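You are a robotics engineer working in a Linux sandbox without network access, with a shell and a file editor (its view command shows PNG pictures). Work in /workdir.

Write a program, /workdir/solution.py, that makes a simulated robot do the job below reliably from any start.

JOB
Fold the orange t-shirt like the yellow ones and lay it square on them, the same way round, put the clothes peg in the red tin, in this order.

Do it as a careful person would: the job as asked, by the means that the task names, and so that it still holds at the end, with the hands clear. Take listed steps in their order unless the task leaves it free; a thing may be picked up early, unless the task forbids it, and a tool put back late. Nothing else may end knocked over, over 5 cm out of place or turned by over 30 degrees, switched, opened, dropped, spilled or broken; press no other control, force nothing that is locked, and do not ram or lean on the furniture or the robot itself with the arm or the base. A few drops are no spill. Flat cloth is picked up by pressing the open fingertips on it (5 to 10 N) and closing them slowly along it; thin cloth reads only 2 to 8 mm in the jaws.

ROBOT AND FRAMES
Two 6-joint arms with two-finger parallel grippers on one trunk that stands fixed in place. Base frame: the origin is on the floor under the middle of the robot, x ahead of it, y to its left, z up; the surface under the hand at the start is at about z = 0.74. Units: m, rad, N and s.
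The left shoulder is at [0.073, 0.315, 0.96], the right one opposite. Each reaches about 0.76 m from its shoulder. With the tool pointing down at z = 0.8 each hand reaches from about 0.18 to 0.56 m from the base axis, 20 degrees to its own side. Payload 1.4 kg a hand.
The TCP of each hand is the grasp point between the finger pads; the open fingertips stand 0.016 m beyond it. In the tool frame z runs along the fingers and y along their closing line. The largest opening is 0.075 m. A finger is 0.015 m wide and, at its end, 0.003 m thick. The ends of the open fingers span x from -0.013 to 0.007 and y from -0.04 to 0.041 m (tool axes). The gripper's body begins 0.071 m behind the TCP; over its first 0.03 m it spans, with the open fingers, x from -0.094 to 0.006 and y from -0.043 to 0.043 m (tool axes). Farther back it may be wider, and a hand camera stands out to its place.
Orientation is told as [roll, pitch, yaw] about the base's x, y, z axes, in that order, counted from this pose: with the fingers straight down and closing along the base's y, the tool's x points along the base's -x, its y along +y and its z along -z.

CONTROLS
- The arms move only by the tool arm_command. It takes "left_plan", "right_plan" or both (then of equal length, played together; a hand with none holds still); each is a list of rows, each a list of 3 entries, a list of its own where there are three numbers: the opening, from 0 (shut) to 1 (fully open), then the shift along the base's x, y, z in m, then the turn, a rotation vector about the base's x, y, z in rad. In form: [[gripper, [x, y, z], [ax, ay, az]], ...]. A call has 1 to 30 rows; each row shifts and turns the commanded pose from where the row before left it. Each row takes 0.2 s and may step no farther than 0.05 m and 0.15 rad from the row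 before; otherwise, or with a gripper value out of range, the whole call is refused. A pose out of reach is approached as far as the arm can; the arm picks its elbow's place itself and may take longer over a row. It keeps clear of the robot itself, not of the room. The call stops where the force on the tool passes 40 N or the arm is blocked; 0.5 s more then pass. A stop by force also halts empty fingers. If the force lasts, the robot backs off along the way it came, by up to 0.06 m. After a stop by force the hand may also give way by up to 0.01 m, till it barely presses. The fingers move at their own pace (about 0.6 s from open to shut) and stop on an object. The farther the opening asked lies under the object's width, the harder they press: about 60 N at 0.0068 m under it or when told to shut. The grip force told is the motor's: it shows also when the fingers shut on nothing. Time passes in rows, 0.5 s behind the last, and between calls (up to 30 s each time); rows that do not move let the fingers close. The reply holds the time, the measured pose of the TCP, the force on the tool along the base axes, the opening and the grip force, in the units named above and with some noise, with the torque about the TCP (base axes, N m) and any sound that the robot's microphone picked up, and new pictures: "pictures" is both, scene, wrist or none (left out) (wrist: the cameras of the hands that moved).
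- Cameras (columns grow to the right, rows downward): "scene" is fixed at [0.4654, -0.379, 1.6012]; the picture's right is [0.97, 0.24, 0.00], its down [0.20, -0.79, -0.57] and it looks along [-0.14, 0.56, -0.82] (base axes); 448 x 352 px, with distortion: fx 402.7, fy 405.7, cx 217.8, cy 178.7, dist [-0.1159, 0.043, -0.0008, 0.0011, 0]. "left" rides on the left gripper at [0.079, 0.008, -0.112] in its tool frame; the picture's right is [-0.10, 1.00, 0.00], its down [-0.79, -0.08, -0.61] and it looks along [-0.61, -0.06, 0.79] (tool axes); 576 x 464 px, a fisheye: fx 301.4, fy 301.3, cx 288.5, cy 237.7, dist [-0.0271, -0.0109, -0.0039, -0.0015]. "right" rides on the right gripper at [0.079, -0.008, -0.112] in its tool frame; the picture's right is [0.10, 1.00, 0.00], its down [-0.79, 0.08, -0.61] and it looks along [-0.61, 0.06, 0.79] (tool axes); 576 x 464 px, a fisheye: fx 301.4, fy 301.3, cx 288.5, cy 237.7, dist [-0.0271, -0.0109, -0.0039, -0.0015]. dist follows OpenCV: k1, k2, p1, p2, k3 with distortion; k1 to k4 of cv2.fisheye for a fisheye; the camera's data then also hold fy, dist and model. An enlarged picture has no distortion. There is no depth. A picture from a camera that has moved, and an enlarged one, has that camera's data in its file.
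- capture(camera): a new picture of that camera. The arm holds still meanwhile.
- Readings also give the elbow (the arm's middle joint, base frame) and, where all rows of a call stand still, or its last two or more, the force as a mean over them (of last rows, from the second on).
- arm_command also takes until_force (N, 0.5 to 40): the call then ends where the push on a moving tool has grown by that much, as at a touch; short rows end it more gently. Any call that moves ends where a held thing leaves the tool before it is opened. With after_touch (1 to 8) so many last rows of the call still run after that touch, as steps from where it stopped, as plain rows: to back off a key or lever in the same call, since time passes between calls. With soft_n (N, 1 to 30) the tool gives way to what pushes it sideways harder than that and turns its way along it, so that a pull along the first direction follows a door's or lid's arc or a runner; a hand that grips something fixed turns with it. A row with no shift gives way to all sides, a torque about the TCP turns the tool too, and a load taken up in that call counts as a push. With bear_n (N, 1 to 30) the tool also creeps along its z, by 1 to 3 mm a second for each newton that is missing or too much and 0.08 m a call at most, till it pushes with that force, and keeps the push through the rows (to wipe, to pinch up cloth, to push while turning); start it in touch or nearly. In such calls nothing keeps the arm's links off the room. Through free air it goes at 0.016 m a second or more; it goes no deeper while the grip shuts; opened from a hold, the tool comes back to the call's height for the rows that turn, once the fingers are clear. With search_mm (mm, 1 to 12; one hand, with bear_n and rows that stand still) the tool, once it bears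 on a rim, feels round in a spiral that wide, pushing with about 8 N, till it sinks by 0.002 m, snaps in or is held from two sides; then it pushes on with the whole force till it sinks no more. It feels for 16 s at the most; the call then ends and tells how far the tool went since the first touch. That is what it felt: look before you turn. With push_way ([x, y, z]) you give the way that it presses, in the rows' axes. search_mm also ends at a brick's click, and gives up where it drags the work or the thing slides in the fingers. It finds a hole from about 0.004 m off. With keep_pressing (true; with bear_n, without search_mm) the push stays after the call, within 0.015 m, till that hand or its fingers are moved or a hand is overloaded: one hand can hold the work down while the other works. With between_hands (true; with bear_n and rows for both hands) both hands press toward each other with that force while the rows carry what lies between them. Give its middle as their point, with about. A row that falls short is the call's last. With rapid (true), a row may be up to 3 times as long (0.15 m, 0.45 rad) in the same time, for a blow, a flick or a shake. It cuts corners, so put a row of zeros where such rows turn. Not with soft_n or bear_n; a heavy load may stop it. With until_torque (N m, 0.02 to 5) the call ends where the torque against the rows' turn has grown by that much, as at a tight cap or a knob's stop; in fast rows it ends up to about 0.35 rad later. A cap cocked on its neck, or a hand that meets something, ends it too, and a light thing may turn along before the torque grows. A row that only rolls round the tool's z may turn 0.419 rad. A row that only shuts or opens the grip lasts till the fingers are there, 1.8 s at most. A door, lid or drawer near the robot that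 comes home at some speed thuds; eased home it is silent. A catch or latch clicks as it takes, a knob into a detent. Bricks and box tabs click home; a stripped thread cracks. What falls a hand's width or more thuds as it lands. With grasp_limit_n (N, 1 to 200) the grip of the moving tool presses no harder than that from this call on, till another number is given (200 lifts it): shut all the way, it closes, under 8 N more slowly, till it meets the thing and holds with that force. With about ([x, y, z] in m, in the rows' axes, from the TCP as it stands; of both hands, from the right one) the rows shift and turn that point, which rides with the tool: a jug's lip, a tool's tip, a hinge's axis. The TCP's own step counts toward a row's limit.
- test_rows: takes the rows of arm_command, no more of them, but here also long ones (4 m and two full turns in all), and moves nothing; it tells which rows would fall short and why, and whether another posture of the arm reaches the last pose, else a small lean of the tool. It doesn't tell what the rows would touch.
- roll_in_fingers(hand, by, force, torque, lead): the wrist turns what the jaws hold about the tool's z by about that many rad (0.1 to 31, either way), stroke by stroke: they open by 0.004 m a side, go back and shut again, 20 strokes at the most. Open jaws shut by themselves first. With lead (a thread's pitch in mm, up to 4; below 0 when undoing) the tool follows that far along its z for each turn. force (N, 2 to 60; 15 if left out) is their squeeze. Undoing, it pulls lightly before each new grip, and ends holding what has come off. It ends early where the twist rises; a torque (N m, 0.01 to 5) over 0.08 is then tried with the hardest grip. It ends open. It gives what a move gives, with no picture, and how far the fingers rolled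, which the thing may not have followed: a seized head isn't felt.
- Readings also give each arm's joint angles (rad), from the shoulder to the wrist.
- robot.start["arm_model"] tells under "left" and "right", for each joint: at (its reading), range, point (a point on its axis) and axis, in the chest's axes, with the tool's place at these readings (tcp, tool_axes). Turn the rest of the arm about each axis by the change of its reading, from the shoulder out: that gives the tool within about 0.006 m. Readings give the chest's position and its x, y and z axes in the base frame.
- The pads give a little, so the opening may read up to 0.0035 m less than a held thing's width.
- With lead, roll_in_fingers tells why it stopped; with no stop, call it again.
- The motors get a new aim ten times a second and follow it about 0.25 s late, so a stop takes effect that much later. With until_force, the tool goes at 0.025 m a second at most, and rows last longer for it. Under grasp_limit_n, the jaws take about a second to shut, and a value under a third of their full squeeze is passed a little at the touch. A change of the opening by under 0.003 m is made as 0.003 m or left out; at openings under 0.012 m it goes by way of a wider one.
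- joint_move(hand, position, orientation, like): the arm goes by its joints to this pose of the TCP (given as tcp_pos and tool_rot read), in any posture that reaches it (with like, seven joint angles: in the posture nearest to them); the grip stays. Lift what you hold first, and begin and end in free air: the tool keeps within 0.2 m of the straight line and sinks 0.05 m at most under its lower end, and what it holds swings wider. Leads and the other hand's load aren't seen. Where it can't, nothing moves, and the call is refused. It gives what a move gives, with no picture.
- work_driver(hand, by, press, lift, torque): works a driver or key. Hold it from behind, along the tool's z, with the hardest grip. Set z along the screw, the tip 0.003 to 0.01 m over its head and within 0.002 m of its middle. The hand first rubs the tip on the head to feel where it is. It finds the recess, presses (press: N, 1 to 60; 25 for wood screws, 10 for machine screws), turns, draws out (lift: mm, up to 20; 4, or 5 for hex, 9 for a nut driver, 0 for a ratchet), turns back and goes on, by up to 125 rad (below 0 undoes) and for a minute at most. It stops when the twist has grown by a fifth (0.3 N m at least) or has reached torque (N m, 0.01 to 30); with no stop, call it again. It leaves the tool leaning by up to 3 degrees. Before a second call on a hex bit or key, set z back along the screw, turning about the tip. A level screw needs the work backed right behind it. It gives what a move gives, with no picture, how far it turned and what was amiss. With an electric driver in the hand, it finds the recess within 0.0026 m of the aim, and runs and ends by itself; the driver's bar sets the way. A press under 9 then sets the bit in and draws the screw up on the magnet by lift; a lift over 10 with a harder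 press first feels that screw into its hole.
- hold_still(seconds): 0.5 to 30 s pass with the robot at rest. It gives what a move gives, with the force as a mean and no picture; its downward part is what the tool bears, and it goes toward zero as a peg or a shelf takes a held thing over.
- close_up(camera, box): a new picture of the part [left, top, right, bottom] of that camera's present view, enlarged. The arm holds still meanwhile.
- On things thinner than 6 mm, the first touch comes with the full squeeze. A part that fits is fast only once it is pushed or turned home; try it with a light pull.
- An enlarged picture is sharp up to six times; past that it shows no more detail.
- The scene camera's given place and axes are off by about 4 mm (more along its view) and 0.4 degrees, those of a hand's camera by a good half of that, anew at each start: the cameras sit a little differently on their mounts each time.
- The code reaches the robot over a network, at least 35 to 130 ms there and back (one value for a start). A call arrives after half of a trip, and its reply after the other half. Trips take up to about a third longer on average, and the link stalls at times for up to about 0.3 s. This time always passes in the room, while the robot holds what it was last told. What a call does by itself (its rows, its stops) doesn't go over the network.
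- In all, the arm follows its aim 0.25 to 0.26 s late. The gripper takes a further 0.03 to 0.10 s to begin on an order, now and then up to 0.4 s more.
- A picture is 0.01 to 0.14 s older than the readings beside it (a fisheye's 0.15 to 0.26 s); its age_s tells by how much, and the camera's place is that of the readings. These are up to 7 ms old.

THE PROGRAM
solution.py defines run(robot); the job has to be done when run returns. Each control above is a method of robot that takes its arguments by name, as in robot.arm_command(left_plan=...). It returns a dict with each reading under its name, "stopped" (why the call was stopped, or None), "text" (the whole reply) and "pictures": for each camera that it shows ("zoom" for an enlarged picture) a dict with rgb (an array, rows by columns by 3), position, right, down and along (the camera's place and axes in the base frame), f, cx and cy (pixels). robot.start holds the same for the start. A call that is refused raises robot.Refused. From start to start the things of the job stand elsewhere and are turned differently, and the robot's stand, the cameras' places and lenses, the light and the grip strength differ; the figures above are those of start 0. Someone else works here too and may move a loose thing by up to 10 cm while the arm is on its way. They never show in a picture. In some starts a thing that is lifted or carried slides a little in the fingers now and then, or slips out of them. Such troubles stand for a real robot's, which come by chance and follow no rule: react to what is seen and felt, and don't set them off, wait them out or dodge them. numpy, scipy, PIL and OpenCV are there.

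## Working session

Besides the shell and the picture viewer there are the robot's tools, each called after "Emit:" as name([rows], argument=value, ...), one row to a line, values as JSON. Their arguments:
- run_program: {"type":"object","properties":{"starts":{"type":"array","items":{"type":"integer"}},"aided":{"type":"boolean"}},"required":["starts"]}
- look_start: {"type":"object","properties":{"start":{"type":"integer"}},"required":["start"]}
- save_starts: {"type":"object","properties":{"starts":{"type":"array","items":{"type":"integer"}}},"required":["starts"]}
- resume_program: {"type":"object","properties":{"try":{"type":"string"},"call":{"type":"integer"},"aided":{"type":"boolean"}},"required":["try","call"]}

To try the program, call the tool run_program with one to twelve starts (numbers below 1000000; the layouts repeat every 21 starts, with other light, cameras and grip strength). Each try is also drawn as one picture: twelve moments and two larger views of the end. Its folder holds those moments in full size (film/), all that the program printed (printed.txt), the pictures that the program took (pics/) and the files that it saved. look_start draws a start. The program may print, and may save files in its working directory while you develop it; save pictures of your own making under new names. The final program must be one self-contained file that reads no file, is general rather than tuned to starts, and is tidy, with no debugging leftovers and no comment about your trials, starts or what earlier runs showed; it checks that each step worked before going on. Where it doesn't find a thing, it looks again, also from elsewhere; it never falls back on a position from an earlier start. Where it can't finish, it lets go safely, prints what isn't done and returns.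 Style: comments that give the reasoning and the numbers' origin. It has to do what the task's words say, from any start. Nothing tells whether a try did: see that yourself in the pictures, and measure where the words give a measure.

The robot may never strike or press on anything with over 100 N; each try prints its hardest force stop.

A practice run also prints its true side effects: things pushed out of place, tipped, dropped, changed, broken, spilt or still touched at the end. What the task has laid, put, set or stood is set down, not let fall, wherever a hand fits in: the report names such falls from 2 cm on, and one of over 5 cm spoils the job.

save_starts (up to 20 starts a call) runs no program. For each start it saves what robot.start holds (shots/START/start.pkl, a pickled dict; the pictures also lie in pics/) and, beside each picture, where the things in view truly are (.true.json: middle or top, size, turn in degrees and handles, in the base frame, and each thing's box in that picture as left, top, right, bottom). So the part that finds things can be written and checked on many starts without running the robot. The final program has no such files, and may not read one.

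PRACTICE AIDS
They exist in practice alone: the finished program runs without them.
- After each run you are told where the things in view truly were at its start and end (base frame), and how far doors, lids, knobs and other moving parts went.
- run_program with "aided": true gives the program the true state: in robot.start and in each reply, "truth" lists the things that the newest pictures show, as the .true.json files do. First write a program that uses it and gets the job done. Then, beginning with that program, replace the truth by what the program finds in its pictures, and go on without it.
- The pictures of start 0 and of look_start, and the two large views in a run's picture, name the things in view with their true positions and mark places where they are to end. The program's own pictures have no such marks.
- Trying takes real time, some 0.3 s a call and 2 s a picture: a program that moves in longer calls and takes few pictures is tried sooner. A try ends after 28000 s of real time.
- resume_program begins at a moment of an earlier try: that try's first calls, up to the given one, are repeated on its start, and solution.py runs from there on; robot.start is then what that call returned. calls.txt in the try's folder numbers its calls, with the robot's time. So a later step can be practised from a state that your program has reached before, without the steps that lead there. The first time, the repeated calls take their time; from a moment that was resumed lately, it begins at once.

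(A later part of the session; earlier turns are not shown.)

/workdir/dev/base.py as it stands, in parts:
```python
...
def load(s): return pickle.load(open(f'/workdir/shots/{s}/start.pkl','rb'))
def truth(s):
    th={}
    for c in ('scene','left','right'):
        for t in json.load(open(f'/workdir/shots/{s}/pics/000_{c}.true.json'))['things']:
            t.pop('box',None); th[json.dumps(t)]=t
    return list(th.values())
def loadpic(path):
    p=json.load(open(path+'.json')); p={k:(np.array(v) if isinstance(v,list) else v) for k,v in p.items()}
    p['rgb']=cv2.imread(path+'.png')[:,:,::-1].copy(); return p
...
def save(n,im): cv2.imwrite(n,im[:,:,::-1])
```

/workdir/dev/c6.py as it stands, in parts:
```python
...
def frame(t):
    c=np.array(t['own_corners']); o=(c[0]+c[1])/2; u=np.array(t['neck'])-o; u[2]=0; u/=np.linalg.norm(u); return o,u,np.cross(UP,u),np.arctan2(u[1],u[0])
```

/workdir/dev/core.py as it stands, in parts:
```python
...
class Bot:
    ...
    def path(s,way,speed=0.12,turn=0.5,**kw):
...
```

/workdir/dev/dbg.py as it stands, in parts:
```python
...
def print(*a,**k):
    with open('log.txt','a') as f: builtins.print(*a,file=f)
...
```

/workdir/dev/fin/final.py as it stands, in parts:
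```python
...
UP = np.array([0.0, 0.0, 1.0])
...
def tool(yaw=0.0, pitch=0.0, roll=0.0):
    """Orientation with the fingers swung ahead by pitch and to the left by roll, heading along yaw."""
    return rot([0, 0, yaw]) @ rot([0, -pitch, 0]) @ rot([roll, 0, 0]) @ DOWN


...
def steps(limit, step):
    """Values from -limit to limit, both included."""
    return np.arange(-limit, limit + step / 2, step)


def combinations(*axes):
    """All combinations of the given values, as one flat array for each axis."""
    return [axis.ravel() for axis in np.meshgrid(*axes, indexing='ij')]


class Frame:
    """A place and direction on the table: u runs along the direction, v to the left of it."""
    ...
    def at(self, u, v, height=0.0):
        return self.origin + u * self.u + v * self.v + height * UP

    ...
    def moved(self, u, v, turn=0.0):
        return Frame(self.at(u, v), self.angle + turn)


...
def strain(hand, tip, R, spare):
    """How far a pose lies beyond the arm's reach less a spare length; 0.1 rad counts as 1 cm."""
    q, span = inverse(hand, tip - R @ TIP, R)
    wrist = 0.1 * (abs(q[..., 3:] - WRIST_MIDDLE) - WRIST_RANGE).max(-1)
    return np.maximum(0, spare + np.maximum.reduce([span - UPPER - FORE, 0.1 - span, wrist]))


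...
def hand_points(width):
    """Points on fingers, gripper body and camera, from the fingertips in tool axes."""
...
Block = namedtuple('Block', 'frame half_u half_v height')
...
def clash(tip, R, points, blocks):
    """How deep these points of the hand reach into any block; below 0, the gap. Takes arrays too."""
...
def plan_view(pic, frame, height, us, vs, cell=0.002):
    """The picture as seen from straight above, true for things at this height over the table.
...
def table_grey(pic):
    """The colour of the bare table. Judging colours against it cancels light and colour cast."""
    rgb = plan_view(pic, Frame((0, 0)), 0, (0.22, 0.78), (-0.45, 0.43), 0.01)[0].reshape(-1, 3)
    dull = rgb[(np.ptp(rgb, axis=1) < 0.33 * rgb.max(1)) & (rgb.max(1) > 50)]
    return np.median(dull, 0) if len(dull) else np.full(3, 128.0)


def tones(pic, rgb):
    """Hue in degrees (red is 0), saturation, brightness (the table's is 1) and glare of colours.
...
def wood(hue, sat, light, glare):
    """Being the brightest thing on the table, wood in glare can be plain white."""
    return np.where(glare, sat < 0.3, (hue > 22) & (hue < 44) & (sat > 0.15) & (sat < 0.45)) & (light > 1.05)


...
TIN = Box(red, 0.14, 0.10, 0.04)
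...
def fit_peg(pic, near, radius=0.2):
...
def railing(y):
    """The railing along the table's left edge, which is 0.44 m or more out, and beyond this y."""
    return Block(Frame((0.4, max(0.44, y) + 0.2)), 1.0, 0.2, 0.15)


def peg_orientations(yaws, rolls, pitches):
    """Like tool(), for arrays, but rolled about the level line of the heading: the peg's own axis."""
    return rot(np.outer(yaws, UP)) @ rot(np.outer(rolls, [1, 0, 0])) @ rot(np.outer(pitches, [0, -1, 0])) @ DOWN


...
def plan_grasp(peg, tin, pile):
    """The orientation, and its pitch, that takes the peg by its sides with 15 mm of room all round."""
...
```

```bash
cd /workdir/dev/fin; cat > t8.py <<'E'
import sys,pickle,glob; sys.path.insert(0,'..')
from base import truth
from final import *
import final
def plan2(tin,pitch,R,margin=0.012,slope=0.4,spare=0.016,tilts=(0,)):
    skews, rolls = np.radians(steps(36, 12)), np.radians(steps(60, 3))
    skews, rolls, us, vs, lifts, tilts = combinations(skews, rolls, steps(0.012, 0.012), steps(0.02, 0.01), np.arange(0,0.025,0.006), np.radians(tilts))
    flip = np.pi * (R[:, 0] @ tin.u > 0)
    options = peg_orientations(tin.angle + flip + skews, rolls, pitch+tilts)
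    tips = tin.at(us[:, None], vs[:, None], (0.012 + 0.012 * abs(np.sin(rolls)) + lifts+0.02*abs(tilts))[:, None])
    peg_ends = np.array([(x, y, 0) for x in (-0.045, 0.045) for y in (-0.009, 0.009)]) @ tool(0, pitch)
    blocks = [railing(tin.origin[1] + 0.09)]
    for side in (1, -1):
        blocks += [Block(tin.moved(side * (TIN.length / 2+0.017), 0), 0.02, TIN.width / 2+0.04, TIN.height),
                   Block(tin.moved(0, side * (TIN.width / 2+0.017)), TIN.length / 2+0.04, 0.02, TIN.height)]
    hp=np.array([(x, side * (0.03 / 2 + 0.004 + slope * back), -back) for back in np.arange(0, 0.09, 0.012) for x in (0.01, -0.01 - 0.65 * back) for side in (1, -1)])
    dh = clash(tips, options, np.r_[hp,hand_points(0.03)[32:]], blocks)
    dp = clash(tips, options, peg_ends, blocks)
    beyond = np.maximum(strain('left', tips, options, spare), strain('left', tips + 0.08 * UP, options, spare))
    cost=25 * lifts + 0.3 * skews ** 2 + 0.2 * rolls ** 2 +2*tilts**2+ 1e3 * beyond + 60 * np.maximum(0, 0.004 + dh)+ 10 * np.maximum(0, 0.015 + dh)+60*np.maximum(0,0.015+dp)
    b=np.argmin(cost)
    return f'skew {np.degrees(skews[b]):4.0f} roll {np.degrees(rolls[b]):4.0f} tilt {np.degrees(tilts[b]):3.0f} uv {us[b]*1e3:3.0f} {vs[b]*1e3:3.0f} z {tips[b,2]*1e3:.0f} dh {dh[b]*1e3:3.0f} dp {dp[b]*1e3:3.0f} by {beyond[b]*1e3:.0f}'
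for s in range(21):
    T={t['name']:t for t in truth(s)}
    if 'peg tin' not in T or 'clothes peg' not in T: print(s,'?'); continue
    tin=Frame(T['peg tin']['top'],np.radians(T['peg tin']['yaw'])); peg=Frame(T['clothes peg']['centre'],np.radians(T['clothes peg']['yaw']))
    pile=Frame(T['folded yellow t-shirt']['centre'],np.radians(T['folded yellow t-shirt']['yaw']+90))
    R,pitch=plan_grasp(peg,tin,pile)
    print(s,tin.origin[:2].round(3),T['peg tin']['yaw'],'p',round(np.degrees(pitch)),'|',plan2(tin,pitch,R),'|',plan2(tin,pitch,R,slope=0.3,tilts=(0,-10)))
E
python3 t8.py
```

```text
0 [0.615 0.255] -107.0 p 5 | skew   12 roll  -15 tilt   0 uv   0  10 z 755 dh  -9 dp -19 by 0 | skew   12 roll  -15 tilt   0 uv   0  10 z 755 dh -13 dp -19 by 0
1 [0.653 0.319] -67.0 p 35 | skew  -24 roll  -24 tilt   0 uv   0   0 z 775 dh  -3 dp -21 by 0 | skew  -12 roll  -27 tilt -10 uv   0  10 z 761 dh  -4 dp -16 by 0
2 [0.693 0.199] -83.0 p 35 | skew  -24 roll  -33 tilt   0 uv   0   0 z 783 dh  -4 dp -22 by 0 | skew  -12 roll  -36 tilt -10 uv   0  10 z 763 dh  -1 dp -16 by 0
3 [0.592 0.255] -65.0 p 5 | skew  -12 roll  -12 tilt   0 uv   0  10 z 754 dh -10 dp -19 by 0 | skew  -12 roll  -12 tilt   0 uv   0  10 z 754 dh -12 dp -19 by 0
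4 [0.668 0.339] -112.0 p 30 | skew    0 roll  -24 tilt   0 uv   0  20 z 757 dh  -7 dp -19 by 0 | skew  -12 roll  -18 tilt   0 uv   0  10 z 756 dh  -8 dp -19 by 0
5 [0.635 0.218] -68.0 p 15 | skew  -24 roll  -18 tilt   0 uv   0   0 z 756 dh  -1 dp -21 by 0 | skew  -12 roll  -21 tilt -10 uv   0  10 z 760 dh -12 dp -17 by 0
6 [0.637 0.212] -99.0 p 15 | skew    0 roll  -24 tilt   0 uv   0  20 z 757 dh  -9 dp -19 by 0 | skew    0 roll  -21 tilt   0 uv   0  10 z 756 dh -10 dp -22 by 0
7 [0.736 0.279] -86.0 p 20 | skew  -12 roll  -42 tilt   0 uv   0  10 z 778 dh  -3 dp -21 by 0 | skew    0 roll  -45 tilt -10 uv   0  20 z 770 dh  -4 dp -15 by 0
8 [0.667 0.286] -72.0 p 25 | skew  -12 roll  -30 tilt   0 uv   0  10 z 770 dh  -5 dp -20 by 0 | skew  -12 roll  -27 tilt -10 uv   0  10 z 761 dh  -5 dp -16 by 0
9 [0.643 0.215] -57.0 p 30 | skew  -36 roll  -24 tilt   0 uv -12   0 z 775 dh  -5 dp -14 by 0 | skew  -36 roll  -21 tilt -10 uv -12   0 z 760 dh  -3 dp -12 by 0
10 [0.586 0.319] -68.0 p 15 | skew  -12 roll   -9 tilt   0 uv   0  10 z 754 dh -10 dp -19 by 0 | skew  -12 roll   -9 tilt   0 uv   0  10 z 754 dh -12 dp -19 by 0
11 [0.679 0.31 ] -94.0 p 15 | skew    0 roll  -30 tilt   0 uv   0  20 z 758 dh  -4 dp -19 by 0 | skew    0 roll  -30 tilt   0 uv   0  20 z 758 dh  -7 dp -19 by 0
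12 [0.628 0.169] -65.0 p 20 | skew  -36 roll  -18 tilt   0 uv -12   0 z 756 dh  -1 dp -14 by 0 | skew  -24 roll  -21 tilt -10 uv   0   0 z 760 dh  -4 dp -19 by 0
13 [0.697 0.346] -128.0 p 5 | skew   36 roll  -30 tilt   0 uv  12   0 z 764 dh  -1 dp -14 by 0 | skew   36 roll  -30 tilt   0 uv  12   0 z 764 dh  -3 dp -14 by 0
14 [0.688 0.339] -56.0 p 0 | skew  -12 roll  -30 tilt   0 uv   0  10 z 764 dh  -6 dp -20 by 0 | skew  -12 roll  -30 tilt   0 uv   0  10 z 758 dh  -3 dp -20 by 0
15 [0.69  0.288] -114.0 p 15 | skew   12 roll  -30 tilt   0 uv   0  10 z 758 dh  -3 dp -20 by 0 | skew    0 roll  -33 tilt   0 uv   0  20 z 759 dh  -6 dp -19 by 0
16 [0.59  0.252] -64.0 p 15 | skew  -24 roll   -9 tilt   0 uv   0   0 z 754 dh  -5 dp -21 by 0 | skew  -12 roll  -15 tilt -10 uv   0  10 z 759 dh -14 dp -17 by 0
17 [0.752 0.306] -78.0 p 35 | skew  -36 roll  -39 tilt   0 uv   0   0 z 784 dh  -1 dp -15 by 0 | skew  -12 roll  -48 tilt -10 uv   0  10 z 782 dh  -4 dp -16 by 0
18 [0.672 0.353] -88.0 p 10 | skew   24 roll   30 tilt   0 uv  12  10 z 764 dh  -4 dp -11 by 0 | skew   12 roll   33 tilt -10 uv   0  10 z 762 dh  -4 dp -16 by 0
19 [0.669 0.301] -98.0 p 15 | skew    0 roll  -30 tilt   0 uv   0  20 z 758 dh  -4 dp -19 by 0 | skew    0 roll  -27 tilt   0 uv   0  10 z 757 dh  -7 dp -22 by 0
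20 [0.62  0.365] -119.0 p 5 | skew   36 roll  -12 tilt   0 uv  12   0 z 754 dh  -5 dp -13 by 0 | skew   36 roll  -12 tilt   0 uv  12   0 z 754 dh  -6 dp -13 by 0
```

```bash
cd /workdir/dev/fin; cat > v4.py <<'E'
import sys,glob; sys.path.insert(0,'..')
from base import loadpic,save
import numpy as np,cv2
ims=[]
for s in (301,311,309):
    ps=sorted(glob.glob(f'/workdir/runs/027_start{s}/pics/*left.png'))
    ims.append(np.vstack([loadpic(p[:-4])['rgb'] for p in ps[-2:]]))
save('../o.png',np.hstack(ims))
E
python3 v4.py
```

```text
(no output)
```

View /workdir/dev/o.png

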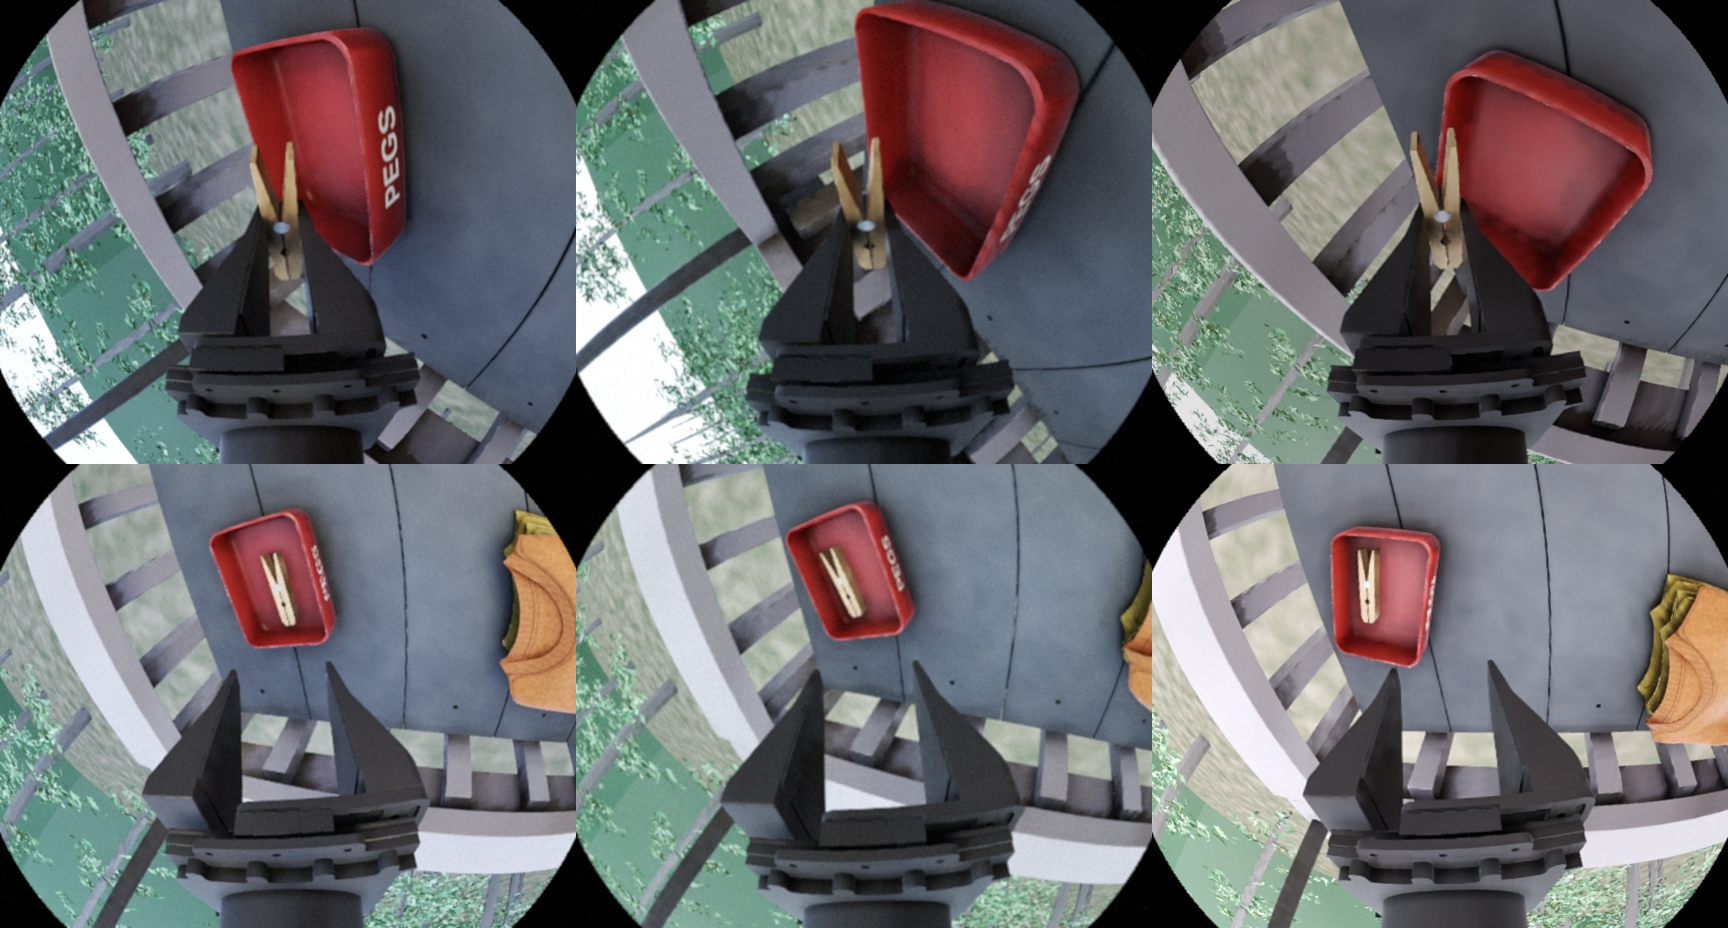

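```bash
cd /workdir/runs; for s in 300 302 303 304 305 306 307 310; do echo == $s; grep -E "plan_release|put_in_tin" 027_start$s/log.txt | cut -c1-90 | sed 's/put_in_tin//'; done; echo; grep -vE "pinch:81[56]" 027_start307/log.txt | cut -c1-150 | sed -n '12,70p'
```

```text
== 300
   plan_release [0.663 0.202 0.757]
177.4 :1194 l[655,202,800] r[-21,-13,84] F1.0 w16.0 
178.3 :1194 l[665,200,807] r[-23,-12,85] F-0.4 w16.0 
181.5 :1201 l[663,202,761] r[-23,-13,85] F0.8 w16.0 
182.5 :1207 l[665,203,761] r[-23,-13,85] F1.8 w31.0 
185.0 :1208 l[654,198,901] r[-24,-13,87] F-1.8 w31.0 
== 302
   plan_release [0.678 0.303 0.758]
183.9 :1194 l[674,305,805] r[-30,-19,107] F0.8 w16.3 
184.7 :1194 l[681,305,809] r[-32,-18,108] F-0.7 w16.3 
188.1 :1201 l[681,304,763] r[-32,-18,108] F1.8 w16.3 
189.1 :1207 l[682,304,764] r[-32,-18,108] F1.4 w31.2 
191.8 :1208 l[669,291,899] r[-33,-17,109] F-2.2 w31.2 
== 303
   plan_release [0.646 0.232 0.756]
195.4 :1194 l[642,236,805] r[-21,-4,100] F1.0 w16.4 
196.2 :1194 l[651,233,807] r[-22,-3,100] F0.6 w16.4 
197.1 :1194 l[646,232,805] r[-21,-3,100] F-0.4 w16.4 
200.1 :1201 l[647,232,760] r[-22,-3,100] F1.5 w16.4 
201.0 :1207 l[649,232,759] r[-22,-3,100] F1.1 w31.3 
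203.6 :1208 l[638,228,898] r[-23,-3,100] F-0.5 w31.3 
== 304
   plan_release [0.582 0.34  0.76 ]
183.2 :1194 l[577,344,805] r[-13,-14,105] F0.9 w16.1 
184.0 :1194 l[580,339,804] r[-15,-13,105] F-0.9 w16.1 
184.8 :1194 l[587,339,816] r[-16,-13,105] F-2.3 w16.1 
187.9 :1201 l[581,341,767] r[-16,-14,105] F1.7 w16.1 
188.7 :1206 l[584,340,771] r[-16,-13,105] F0.1 w16.1 
189.7 :1207 l[583,339,772] r[-15,-13,105] F0.8 w31.0 
192.3 :1208 l[582,330,922] r[-16,-13,105] F-2.0 w31.0 
== 305
   plan_release [0.702 0.311 0.758]
179.0 :1194 l[697,314,803] r[-30,-14,105] F0.6 w16.4 
179.8 :1194 l[702,312,804] r[-32,-13,105] F-1.1 w16.4 
183.0 :1201 l[703,312,767] r[-33,-13,106] F1.5 w16.4 
183.9 :1206 l[701,313,766] r[-32,-13,105] F0.1 w16.4 
185.1 :1207 l[704,313,772] r[-32,-13,105] F1.1 w31.1 
187.8 :1208 l[690,301,914] r[-34,-12,106] F-1.1 w31.1 
== 306
   plan_release [0.647 0.193 0.763]
180.6 :1194 l[640,194,810] r[-23,-28,90] F0.8 w16.3 
181.4 :1194 l[650,192,816] r[-26,-27,91] F0.4 w16.3 
185.0 :1201 l[658,190,779] r[-28,-26,92] F3.7 w16.0 
186.0 :1206 l[644,193,774] r[-24,-27,90] F-1.3 w16.0 
186.9 :1207 l[642,193,774] r[-24,-27,90] F-2.1 w30.9 
189.7 :1208 l[634,184,921] r[-28,-27,92] F-1.7 w30.9 
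== 307
   plan_release [0.708 0.334 0.759]
234.9 :1194 l[700,332,803] r[-32,-1,84] F0.8 w16.4 
235.7 :1194 l[707,335,808] r[-34,-1,84] F1.0 w16.4 
238.6 :1201 l[711,334,765] r[-34,0,85] F1.0 w16.4 
239.6 :1207 l[718,335,770] r[-36,-1,85] F2.3 w31.2 
242.2 :1208 l[694,337,902] r[-34,-1,84] F-1.8 w31.2 
== 310
   plan_release [0.604 0.256 0.755]
176.3 :1194 l[597,256,804] r[-14,-14,95] F0.4 w16.3 
177.1 :1194 l[608,256,809] r[-17,-14,96] F0.6 w16.3 
177.9 :1194 l[606,256,807] r[-16,-14,96] F0.1 w16.3 
181.3 :1201 l[605,256,756] r[-15,-14,95] F1.6 w16.3 
182.3 :1207 l[607,256,756] r[-16,-14,95] F1.7 w31.3 
184.9 :1208 l[598,251,896] r[-15,-14,96] F-2.0 w31.3 

 41.3 calibrate:871 l[511,-129,938] r[-33,-4,57] F-1.8 w15.1 
 45.0 calibrate:871 l[400,-33,891] r[-7,-1,2] F-0.7 w15.1 
 49.9 calibrate:871 l[562,-3,938] r[25,-19,-94] F-0.6 w15.1 
 53.0 calibrate:871 l[576,70,892] r[21,-37,-120] F-0.9 w15.1 
 56.4 calibrate:871 l[374,161,943] r[0,-26,-86] F2.1 w15.1 
   solve_errors (F(0.332,-0.124,-6.8), [[-1.1, -0.3, 0.9, 1.8, 0.6, -3.2], [-1.6, -0.9, 0.8, -1.2, -0.9, -0.5]])
 63.8 take_up:899 l[401,-46,860] r[-9,1,-10] F-1.4 w41.1 r[496,-321,902] r[2,-29,1] F-0.7 w41.1 
   match F(0.332,-0.124,-6.8) F(0.333,-0.129,-6.8) m=0.06
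 71.8 pinch:818 l[373,-45,746] r[-1,9,-10] F10.2 w3.1 
 72.8 pinch:820 l[374,-46,758] r[-1,9,-9] F-1.3 w3.1 
 75.3 take_up:915 l[277,-29,770] r[-33,19,-13] F-0.7 w3.1 
 77.2 take_up:921 r[635,-102,879] r[3,-36,7] F-0.4 w41.1 
   match F(0.228,-0.112,-6.8) F(0.224,-0.105,-1.0) m=0.03
 79.6 let_go:756 l[279,-34,774] r[-35,18,-15] F-1.6 w32.0 
 84.8 park:740 l[200,544,1003] r[-1,-4,55] F-1.8 w32.0 r[222,-523,929] r[0,-2,-49] F-0.8 w41.1 
   fit_shirt F(0.231,-0.124,1.7) m=0.25
 88.3 find_shirt:854 r[453,-198,1077] r[2,-26,15] F-3.8 w41.1 
   fit_shirt F(0.228,-0.114,0.6) m=0.32
 94.2 park:740 r[214,-524,927] r[0,-1,-50] F-1.0 w41.1 
 97.8 find_shirt:854 l[392,43,1073] r[0,-24,-40] F-3.8 w32.0 
   fit_shirt F(0.226,-0.098,-1.7) m=0.07
104.3 park:740 l[198,550,1003] r[0,-4,55] F-2.5 w32.0 
108.9 take_up:899 l[289,-4,861] r[0,14,-4] F-1.2 w41.1 r[500,-321,901] r[1,-29,1] F-0.9 w41.1 
   match F(0.226,-0.098,-1.7) F(0.234,-0.095,-4.6) m=0.11
121.2 pinch:818 l[273,-16,746] r[-1,12,-5] F12.0 w6.8 
122.3 pinch:820 l[271,-11,753] r[1,13,-3] F-1.5 w6.0 
124.2 take_up:915 l[265,-6,772] r[-33,18,-9] F-1.6 w4.2 
126.2 take_up:921 r[614,-47,883] r[3,-36,12] F-0.8 w41.1 
   match F(0.211,-0.098,-1.7) F(0.203,-0.103,0.6) m=0.04
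134.2 pinch:818 r[601,-13,744] r[1,-33,14] F7.2 w3.1 
135.1 pinch:820 r[600,-14,752] r[1,-33,14] F-1.8 w3.1 
138.7 lay_on_sides:948 l[298,99,1072] r[-13,-17,-20] F-2.5 w4.2 r[638,0,1108] r[43,-60,-33] F1.1 w3.1 
142.9 lay_on_sides:954 l[243,-104,896] r[-26,15,-20] F-0.6 w4.2 r[586,-219,897] r[1,-31,-2] F-0.1 w3.1 
146.5 lay_on_sides:958 l[305,79,758] r[-2,15,-21] F1.3 w4.2 r[651,-30,762] r[10,-41,-8] F1.4 w3.1 
147.5 lay_on_sides:960 l[302,82,756] r[-2,16,-21] F1.4 w26.0 r[663,-28,769] r[11,-45,-10] F0.8 w26.0 
153.3 park:740 l[190,557,1003] r[1,-2,55] F-2.3 w26.0 r[226,-527,936] r[0,-4,-50] F-1.1 w26.0 
   fit_pile F(0.380,0.256,5.7) m=0.09
158.3 locate:789 l[375,257,997] r[2,0,-86] F-2.1 w15.1 
   fit_pile F(0.373,0.271,4.0) m=0.05
164.1 measure_strip:981 r[416,-71,1007] r[-14,-10,72] F-4.2 w26.0 
   fit_strip (F(0.258,0.022,-17.9), np.float64(0.44821283040461707), np.float64(0.19522083868590073))
   plate_overlap 0.0
169.0 fold_onto_pile:1051 l[507,49,873] r[1,-38,-109] F-1.0 w22.1 r[439,-140,870] r[-1,-42,74] F1.0 w22.1 
181.7 pinch:818 l[487,12,750] r[0,-38,-109] F10.4 w7.0 r[448,-103,746] r[0,-41,75] F8.6 w7.8 
182.7 pinch:820 l[486,12,759] r[0,-39,-109] F-1.6 w6.8 r[448,-101,762] r[0,-41,74] F-1.8 w7.0 
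186.4 fold_onto_pile:1057 l[464,22,1027] r[15,-49,-119] F-2.6 w6.8 r[427,-101,1030] r[-1,-52,75] F-2.9 w7.0 
   fit_pile F(0.388,0.260,2.9) m=0.50
189.9 fold_onto_pile:1070 l[506,330,1005] r[23,-50,-97] F-1.1 w6.5 r[514,198,1003] r[-34,-63,118] F-2.9 w7.0 
195.0 fold_onto_pile:1075 l[297,326,824] r[-6,-18,-88] F-1.0 w6.5 r[304,198,825] r[8,-53,88] F0.2 w7.0 
200.8 fold_onto_pile:1080 l[296,333,822] r[-6,-16,-88] F-0.7 w30.4 r[304,199,825] r[8,-54,87] F-0.2 w29.9 
203.1 fold_onto_pile:1081 l[310,365,945] r[-4,-14,-89] F-1.7 w30.4 r[311,170,943] r[7,-53,89] F-2.0 w29.9 
208.9 fold_onto_pile:1083 l[369,272,996] r[2,0,-87] F-1.9 w30.4 r[220,-522,928] r[0,-1,-51] F-1.9 w29.9 
209.7 fold_onto_pile:1085 l[371,272,996] r[2,0,-88] F-1.4 w30.4 
   lies_square True
   fit_tin F(0.700,0.332,52.5) m=0.04
213.0 locate:789 l[595,324,919] r[13,-4,-87] F-1.6 w45.5 
   fit_tin F(0.708,0.334,-129.5) m=0.04
   peg_in_tin False
   fit_peg F(0.551,0.255,88.2) m=0.18
```

```bash
cd /workdir/dev/fin; cat > v5.py <<'E'
import sys,pickle,glob; sys.path.insert(0,'..')
from base import loadpic,save
from final import *
def gain(p,g): return dict(p,rgb=np.clip(p['rgb']*g,0,255).astype(np.uint8))
def truth(d):
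    if '027' in d: T=pickle.load(open(d+'/truth0.pkl','rb'))
    else: T=pickle.load(open(d+'/kept.pkl','rb'))['truth']
    return {t['name']:t for t in T}
cases=[(110,'105_left',165,1),(110,'123_left',195,1),(110,'139_left',0,1),(110,'142_left',195,1),(300,'107_left',165,1),(304,'118_left',165,1),(304,'127_left',180,1),(300,'122_zoom',0,1),(108,'126_zoom',165,1),
 (106,'106_left',165,0),(118,'105_left',180,0),(122,'100_zoom',165,0),(214,'100_zoom',165,0),(226,'101_zoom',165,0),(230,'105_left',165,0),(230,'122_left',165,0),(302,'101_left',165,0),(304,'099_left',165,0),(305,'101_left',180,0),(300,'099_left',180,0)]
ims=[]
for s,n,t,false in cases:
    d=glob.glob(f'/workdir/runs/02[567]_start{s}')[0]; S=loadpic(d+'/pics/000_scene'); p=loadpic(f'{d}/pics/{n}'); z='zoom' in n
    p['grey']=table_grey(S if z else p); f0=fit_peg(p,Frame((0.55,0.24)),0.3)
    g=max(1,t/p['grey'].mean()); p=gain(p,g); p['grey']=table_grey(gain(S,g) if z else p)
    f=fit_peg(p,Frame((0.55,0.24)),0.3) if false else f0
    rgb,u,v=plan_view(p,f.frame,0.0075,(-0.08,0.08),(-0.06,0.06),0.001)
    h,sa,l,gl=tones(p,rgb); w=wood(h,sa,l,gl); own=w&(abs(v)<0.0115)&(abs(u)<0.05)
    print(s,n,f.frame.origin[:2].round(3),round(g,2),'hue',np.median(h[own&~gl]).round(1) if (own&~gl).any() else None,(own&~gl).sum(),own.sum(),'l',np.median(l[own]).round(2),np.percentile(l[(abs(v)>0.022)&(abs(v)<0.04)&(abs(u)<0.05)],[10,25,75,90]).round(2))
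    ims.append(np.vstack([rgb,np.dstack([w*255,w*~gl*255,w*~gl*255]).astype(np.uint8)]))
save('../o.png',cv2.resize(np.vstack([np.hstack(ims[:10]),np.hstack(ims[10:])]),None,fx=1.4,fy=1.4))
E
python3 v5.py
```

```text
110 105_left [0.781 0.489] 1.67 hue 36.2 591 1248 l 1.68 [0.73 0.81 0.95 1.08]
110 123_left [0.537 0.485] 2.34 hue 36.9 204 1068 l 1.47 [0.   0.   0.8  0.88]
110 139_left [0.633 0.483] 1 hue 39.5 1647 1647 l 1.91 [0.75 0.84 1.26 1.31]
110 142_left [0.732 0.469] 1.52 hue 38.7 176 903 l 1.43 [0.6  0.65 0.79 0.85]
300 107_left [0.784 0.392] 1.53 hue 34.6 458 1460 l 1.8 [0.69 0.81 1.33 1.37]
304 118_left [0.487 0.472] 1.76 hue 35.9 156 1722 l 1.71 [0.47 0.49 1.29 1.62]
304 127_left [0.366 0.467] 1.88 hue 32.7 19 1682 l 1.54 [0.55 0.58 0.89 1.35]
300 122_zoom [0.723 0.469] 1 hue 35.8 1329 1329 l 1.71 [0.   0.   0.73 0.95]
108 126_zoom [0.762 0.232] 1.22 hue 26.8 17 1459 l 1.78 [0.   0.   1.   1.02]
106 106_left [0.542 0.357] 2.29 hue 31.9 290 1074 l 1.86 [0.34 0.44 0.77 0.93]
118 105_left [0.527 0.273] 1.73 hue 31.5 340 1194 l 1.58 [0.63 0.76 1.03 1.58]
122 100_zoom [0.545 0.347] 1.18 hue 33.4 483 1365 l 1.64 [0.57 0.74 0.96 0.98]
214 100_zoom [0.491 0.406] 1.29 hue 34.9 243 1074 l 1.6 [0.46 0.74 0.85 0.88]
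226 101_zoom [0.464 0.315] 1.36 hue 35.7 324 1306 l 1.57 [0.6  0.85 1.08 1.28]
230 105_left [0.493 0.34 ] 1.83 hue 30.4 416 416 l 1.5 [0.45 0.69 0.92 1.03]
230 122_left [0.455 0.274] 1.46 hue 30.3 345 351 l 1.53 [0.9  0.94 1.03 1.05]
302 101_left [0.549 0.276] 1.7 hue 37.5 555 1593 l 1.67 [0.99 1.14 1.54 1.6 ]
304 099_left [0.486 0.237] 1.96 hue 32.8 601 1918 l 1.79 [1.44 1.56 1.68 1.72]
305 101_left [0.536 0.259] 1.74 hue 33.0 161 1367 l 1.51 [1.15 1.22 1.33 1.36]
300 099_left [0.477 0.206] 1.84 hue 25.8 245 1547 l 1.62 [1.08 1.12 1.23 1.28]
```

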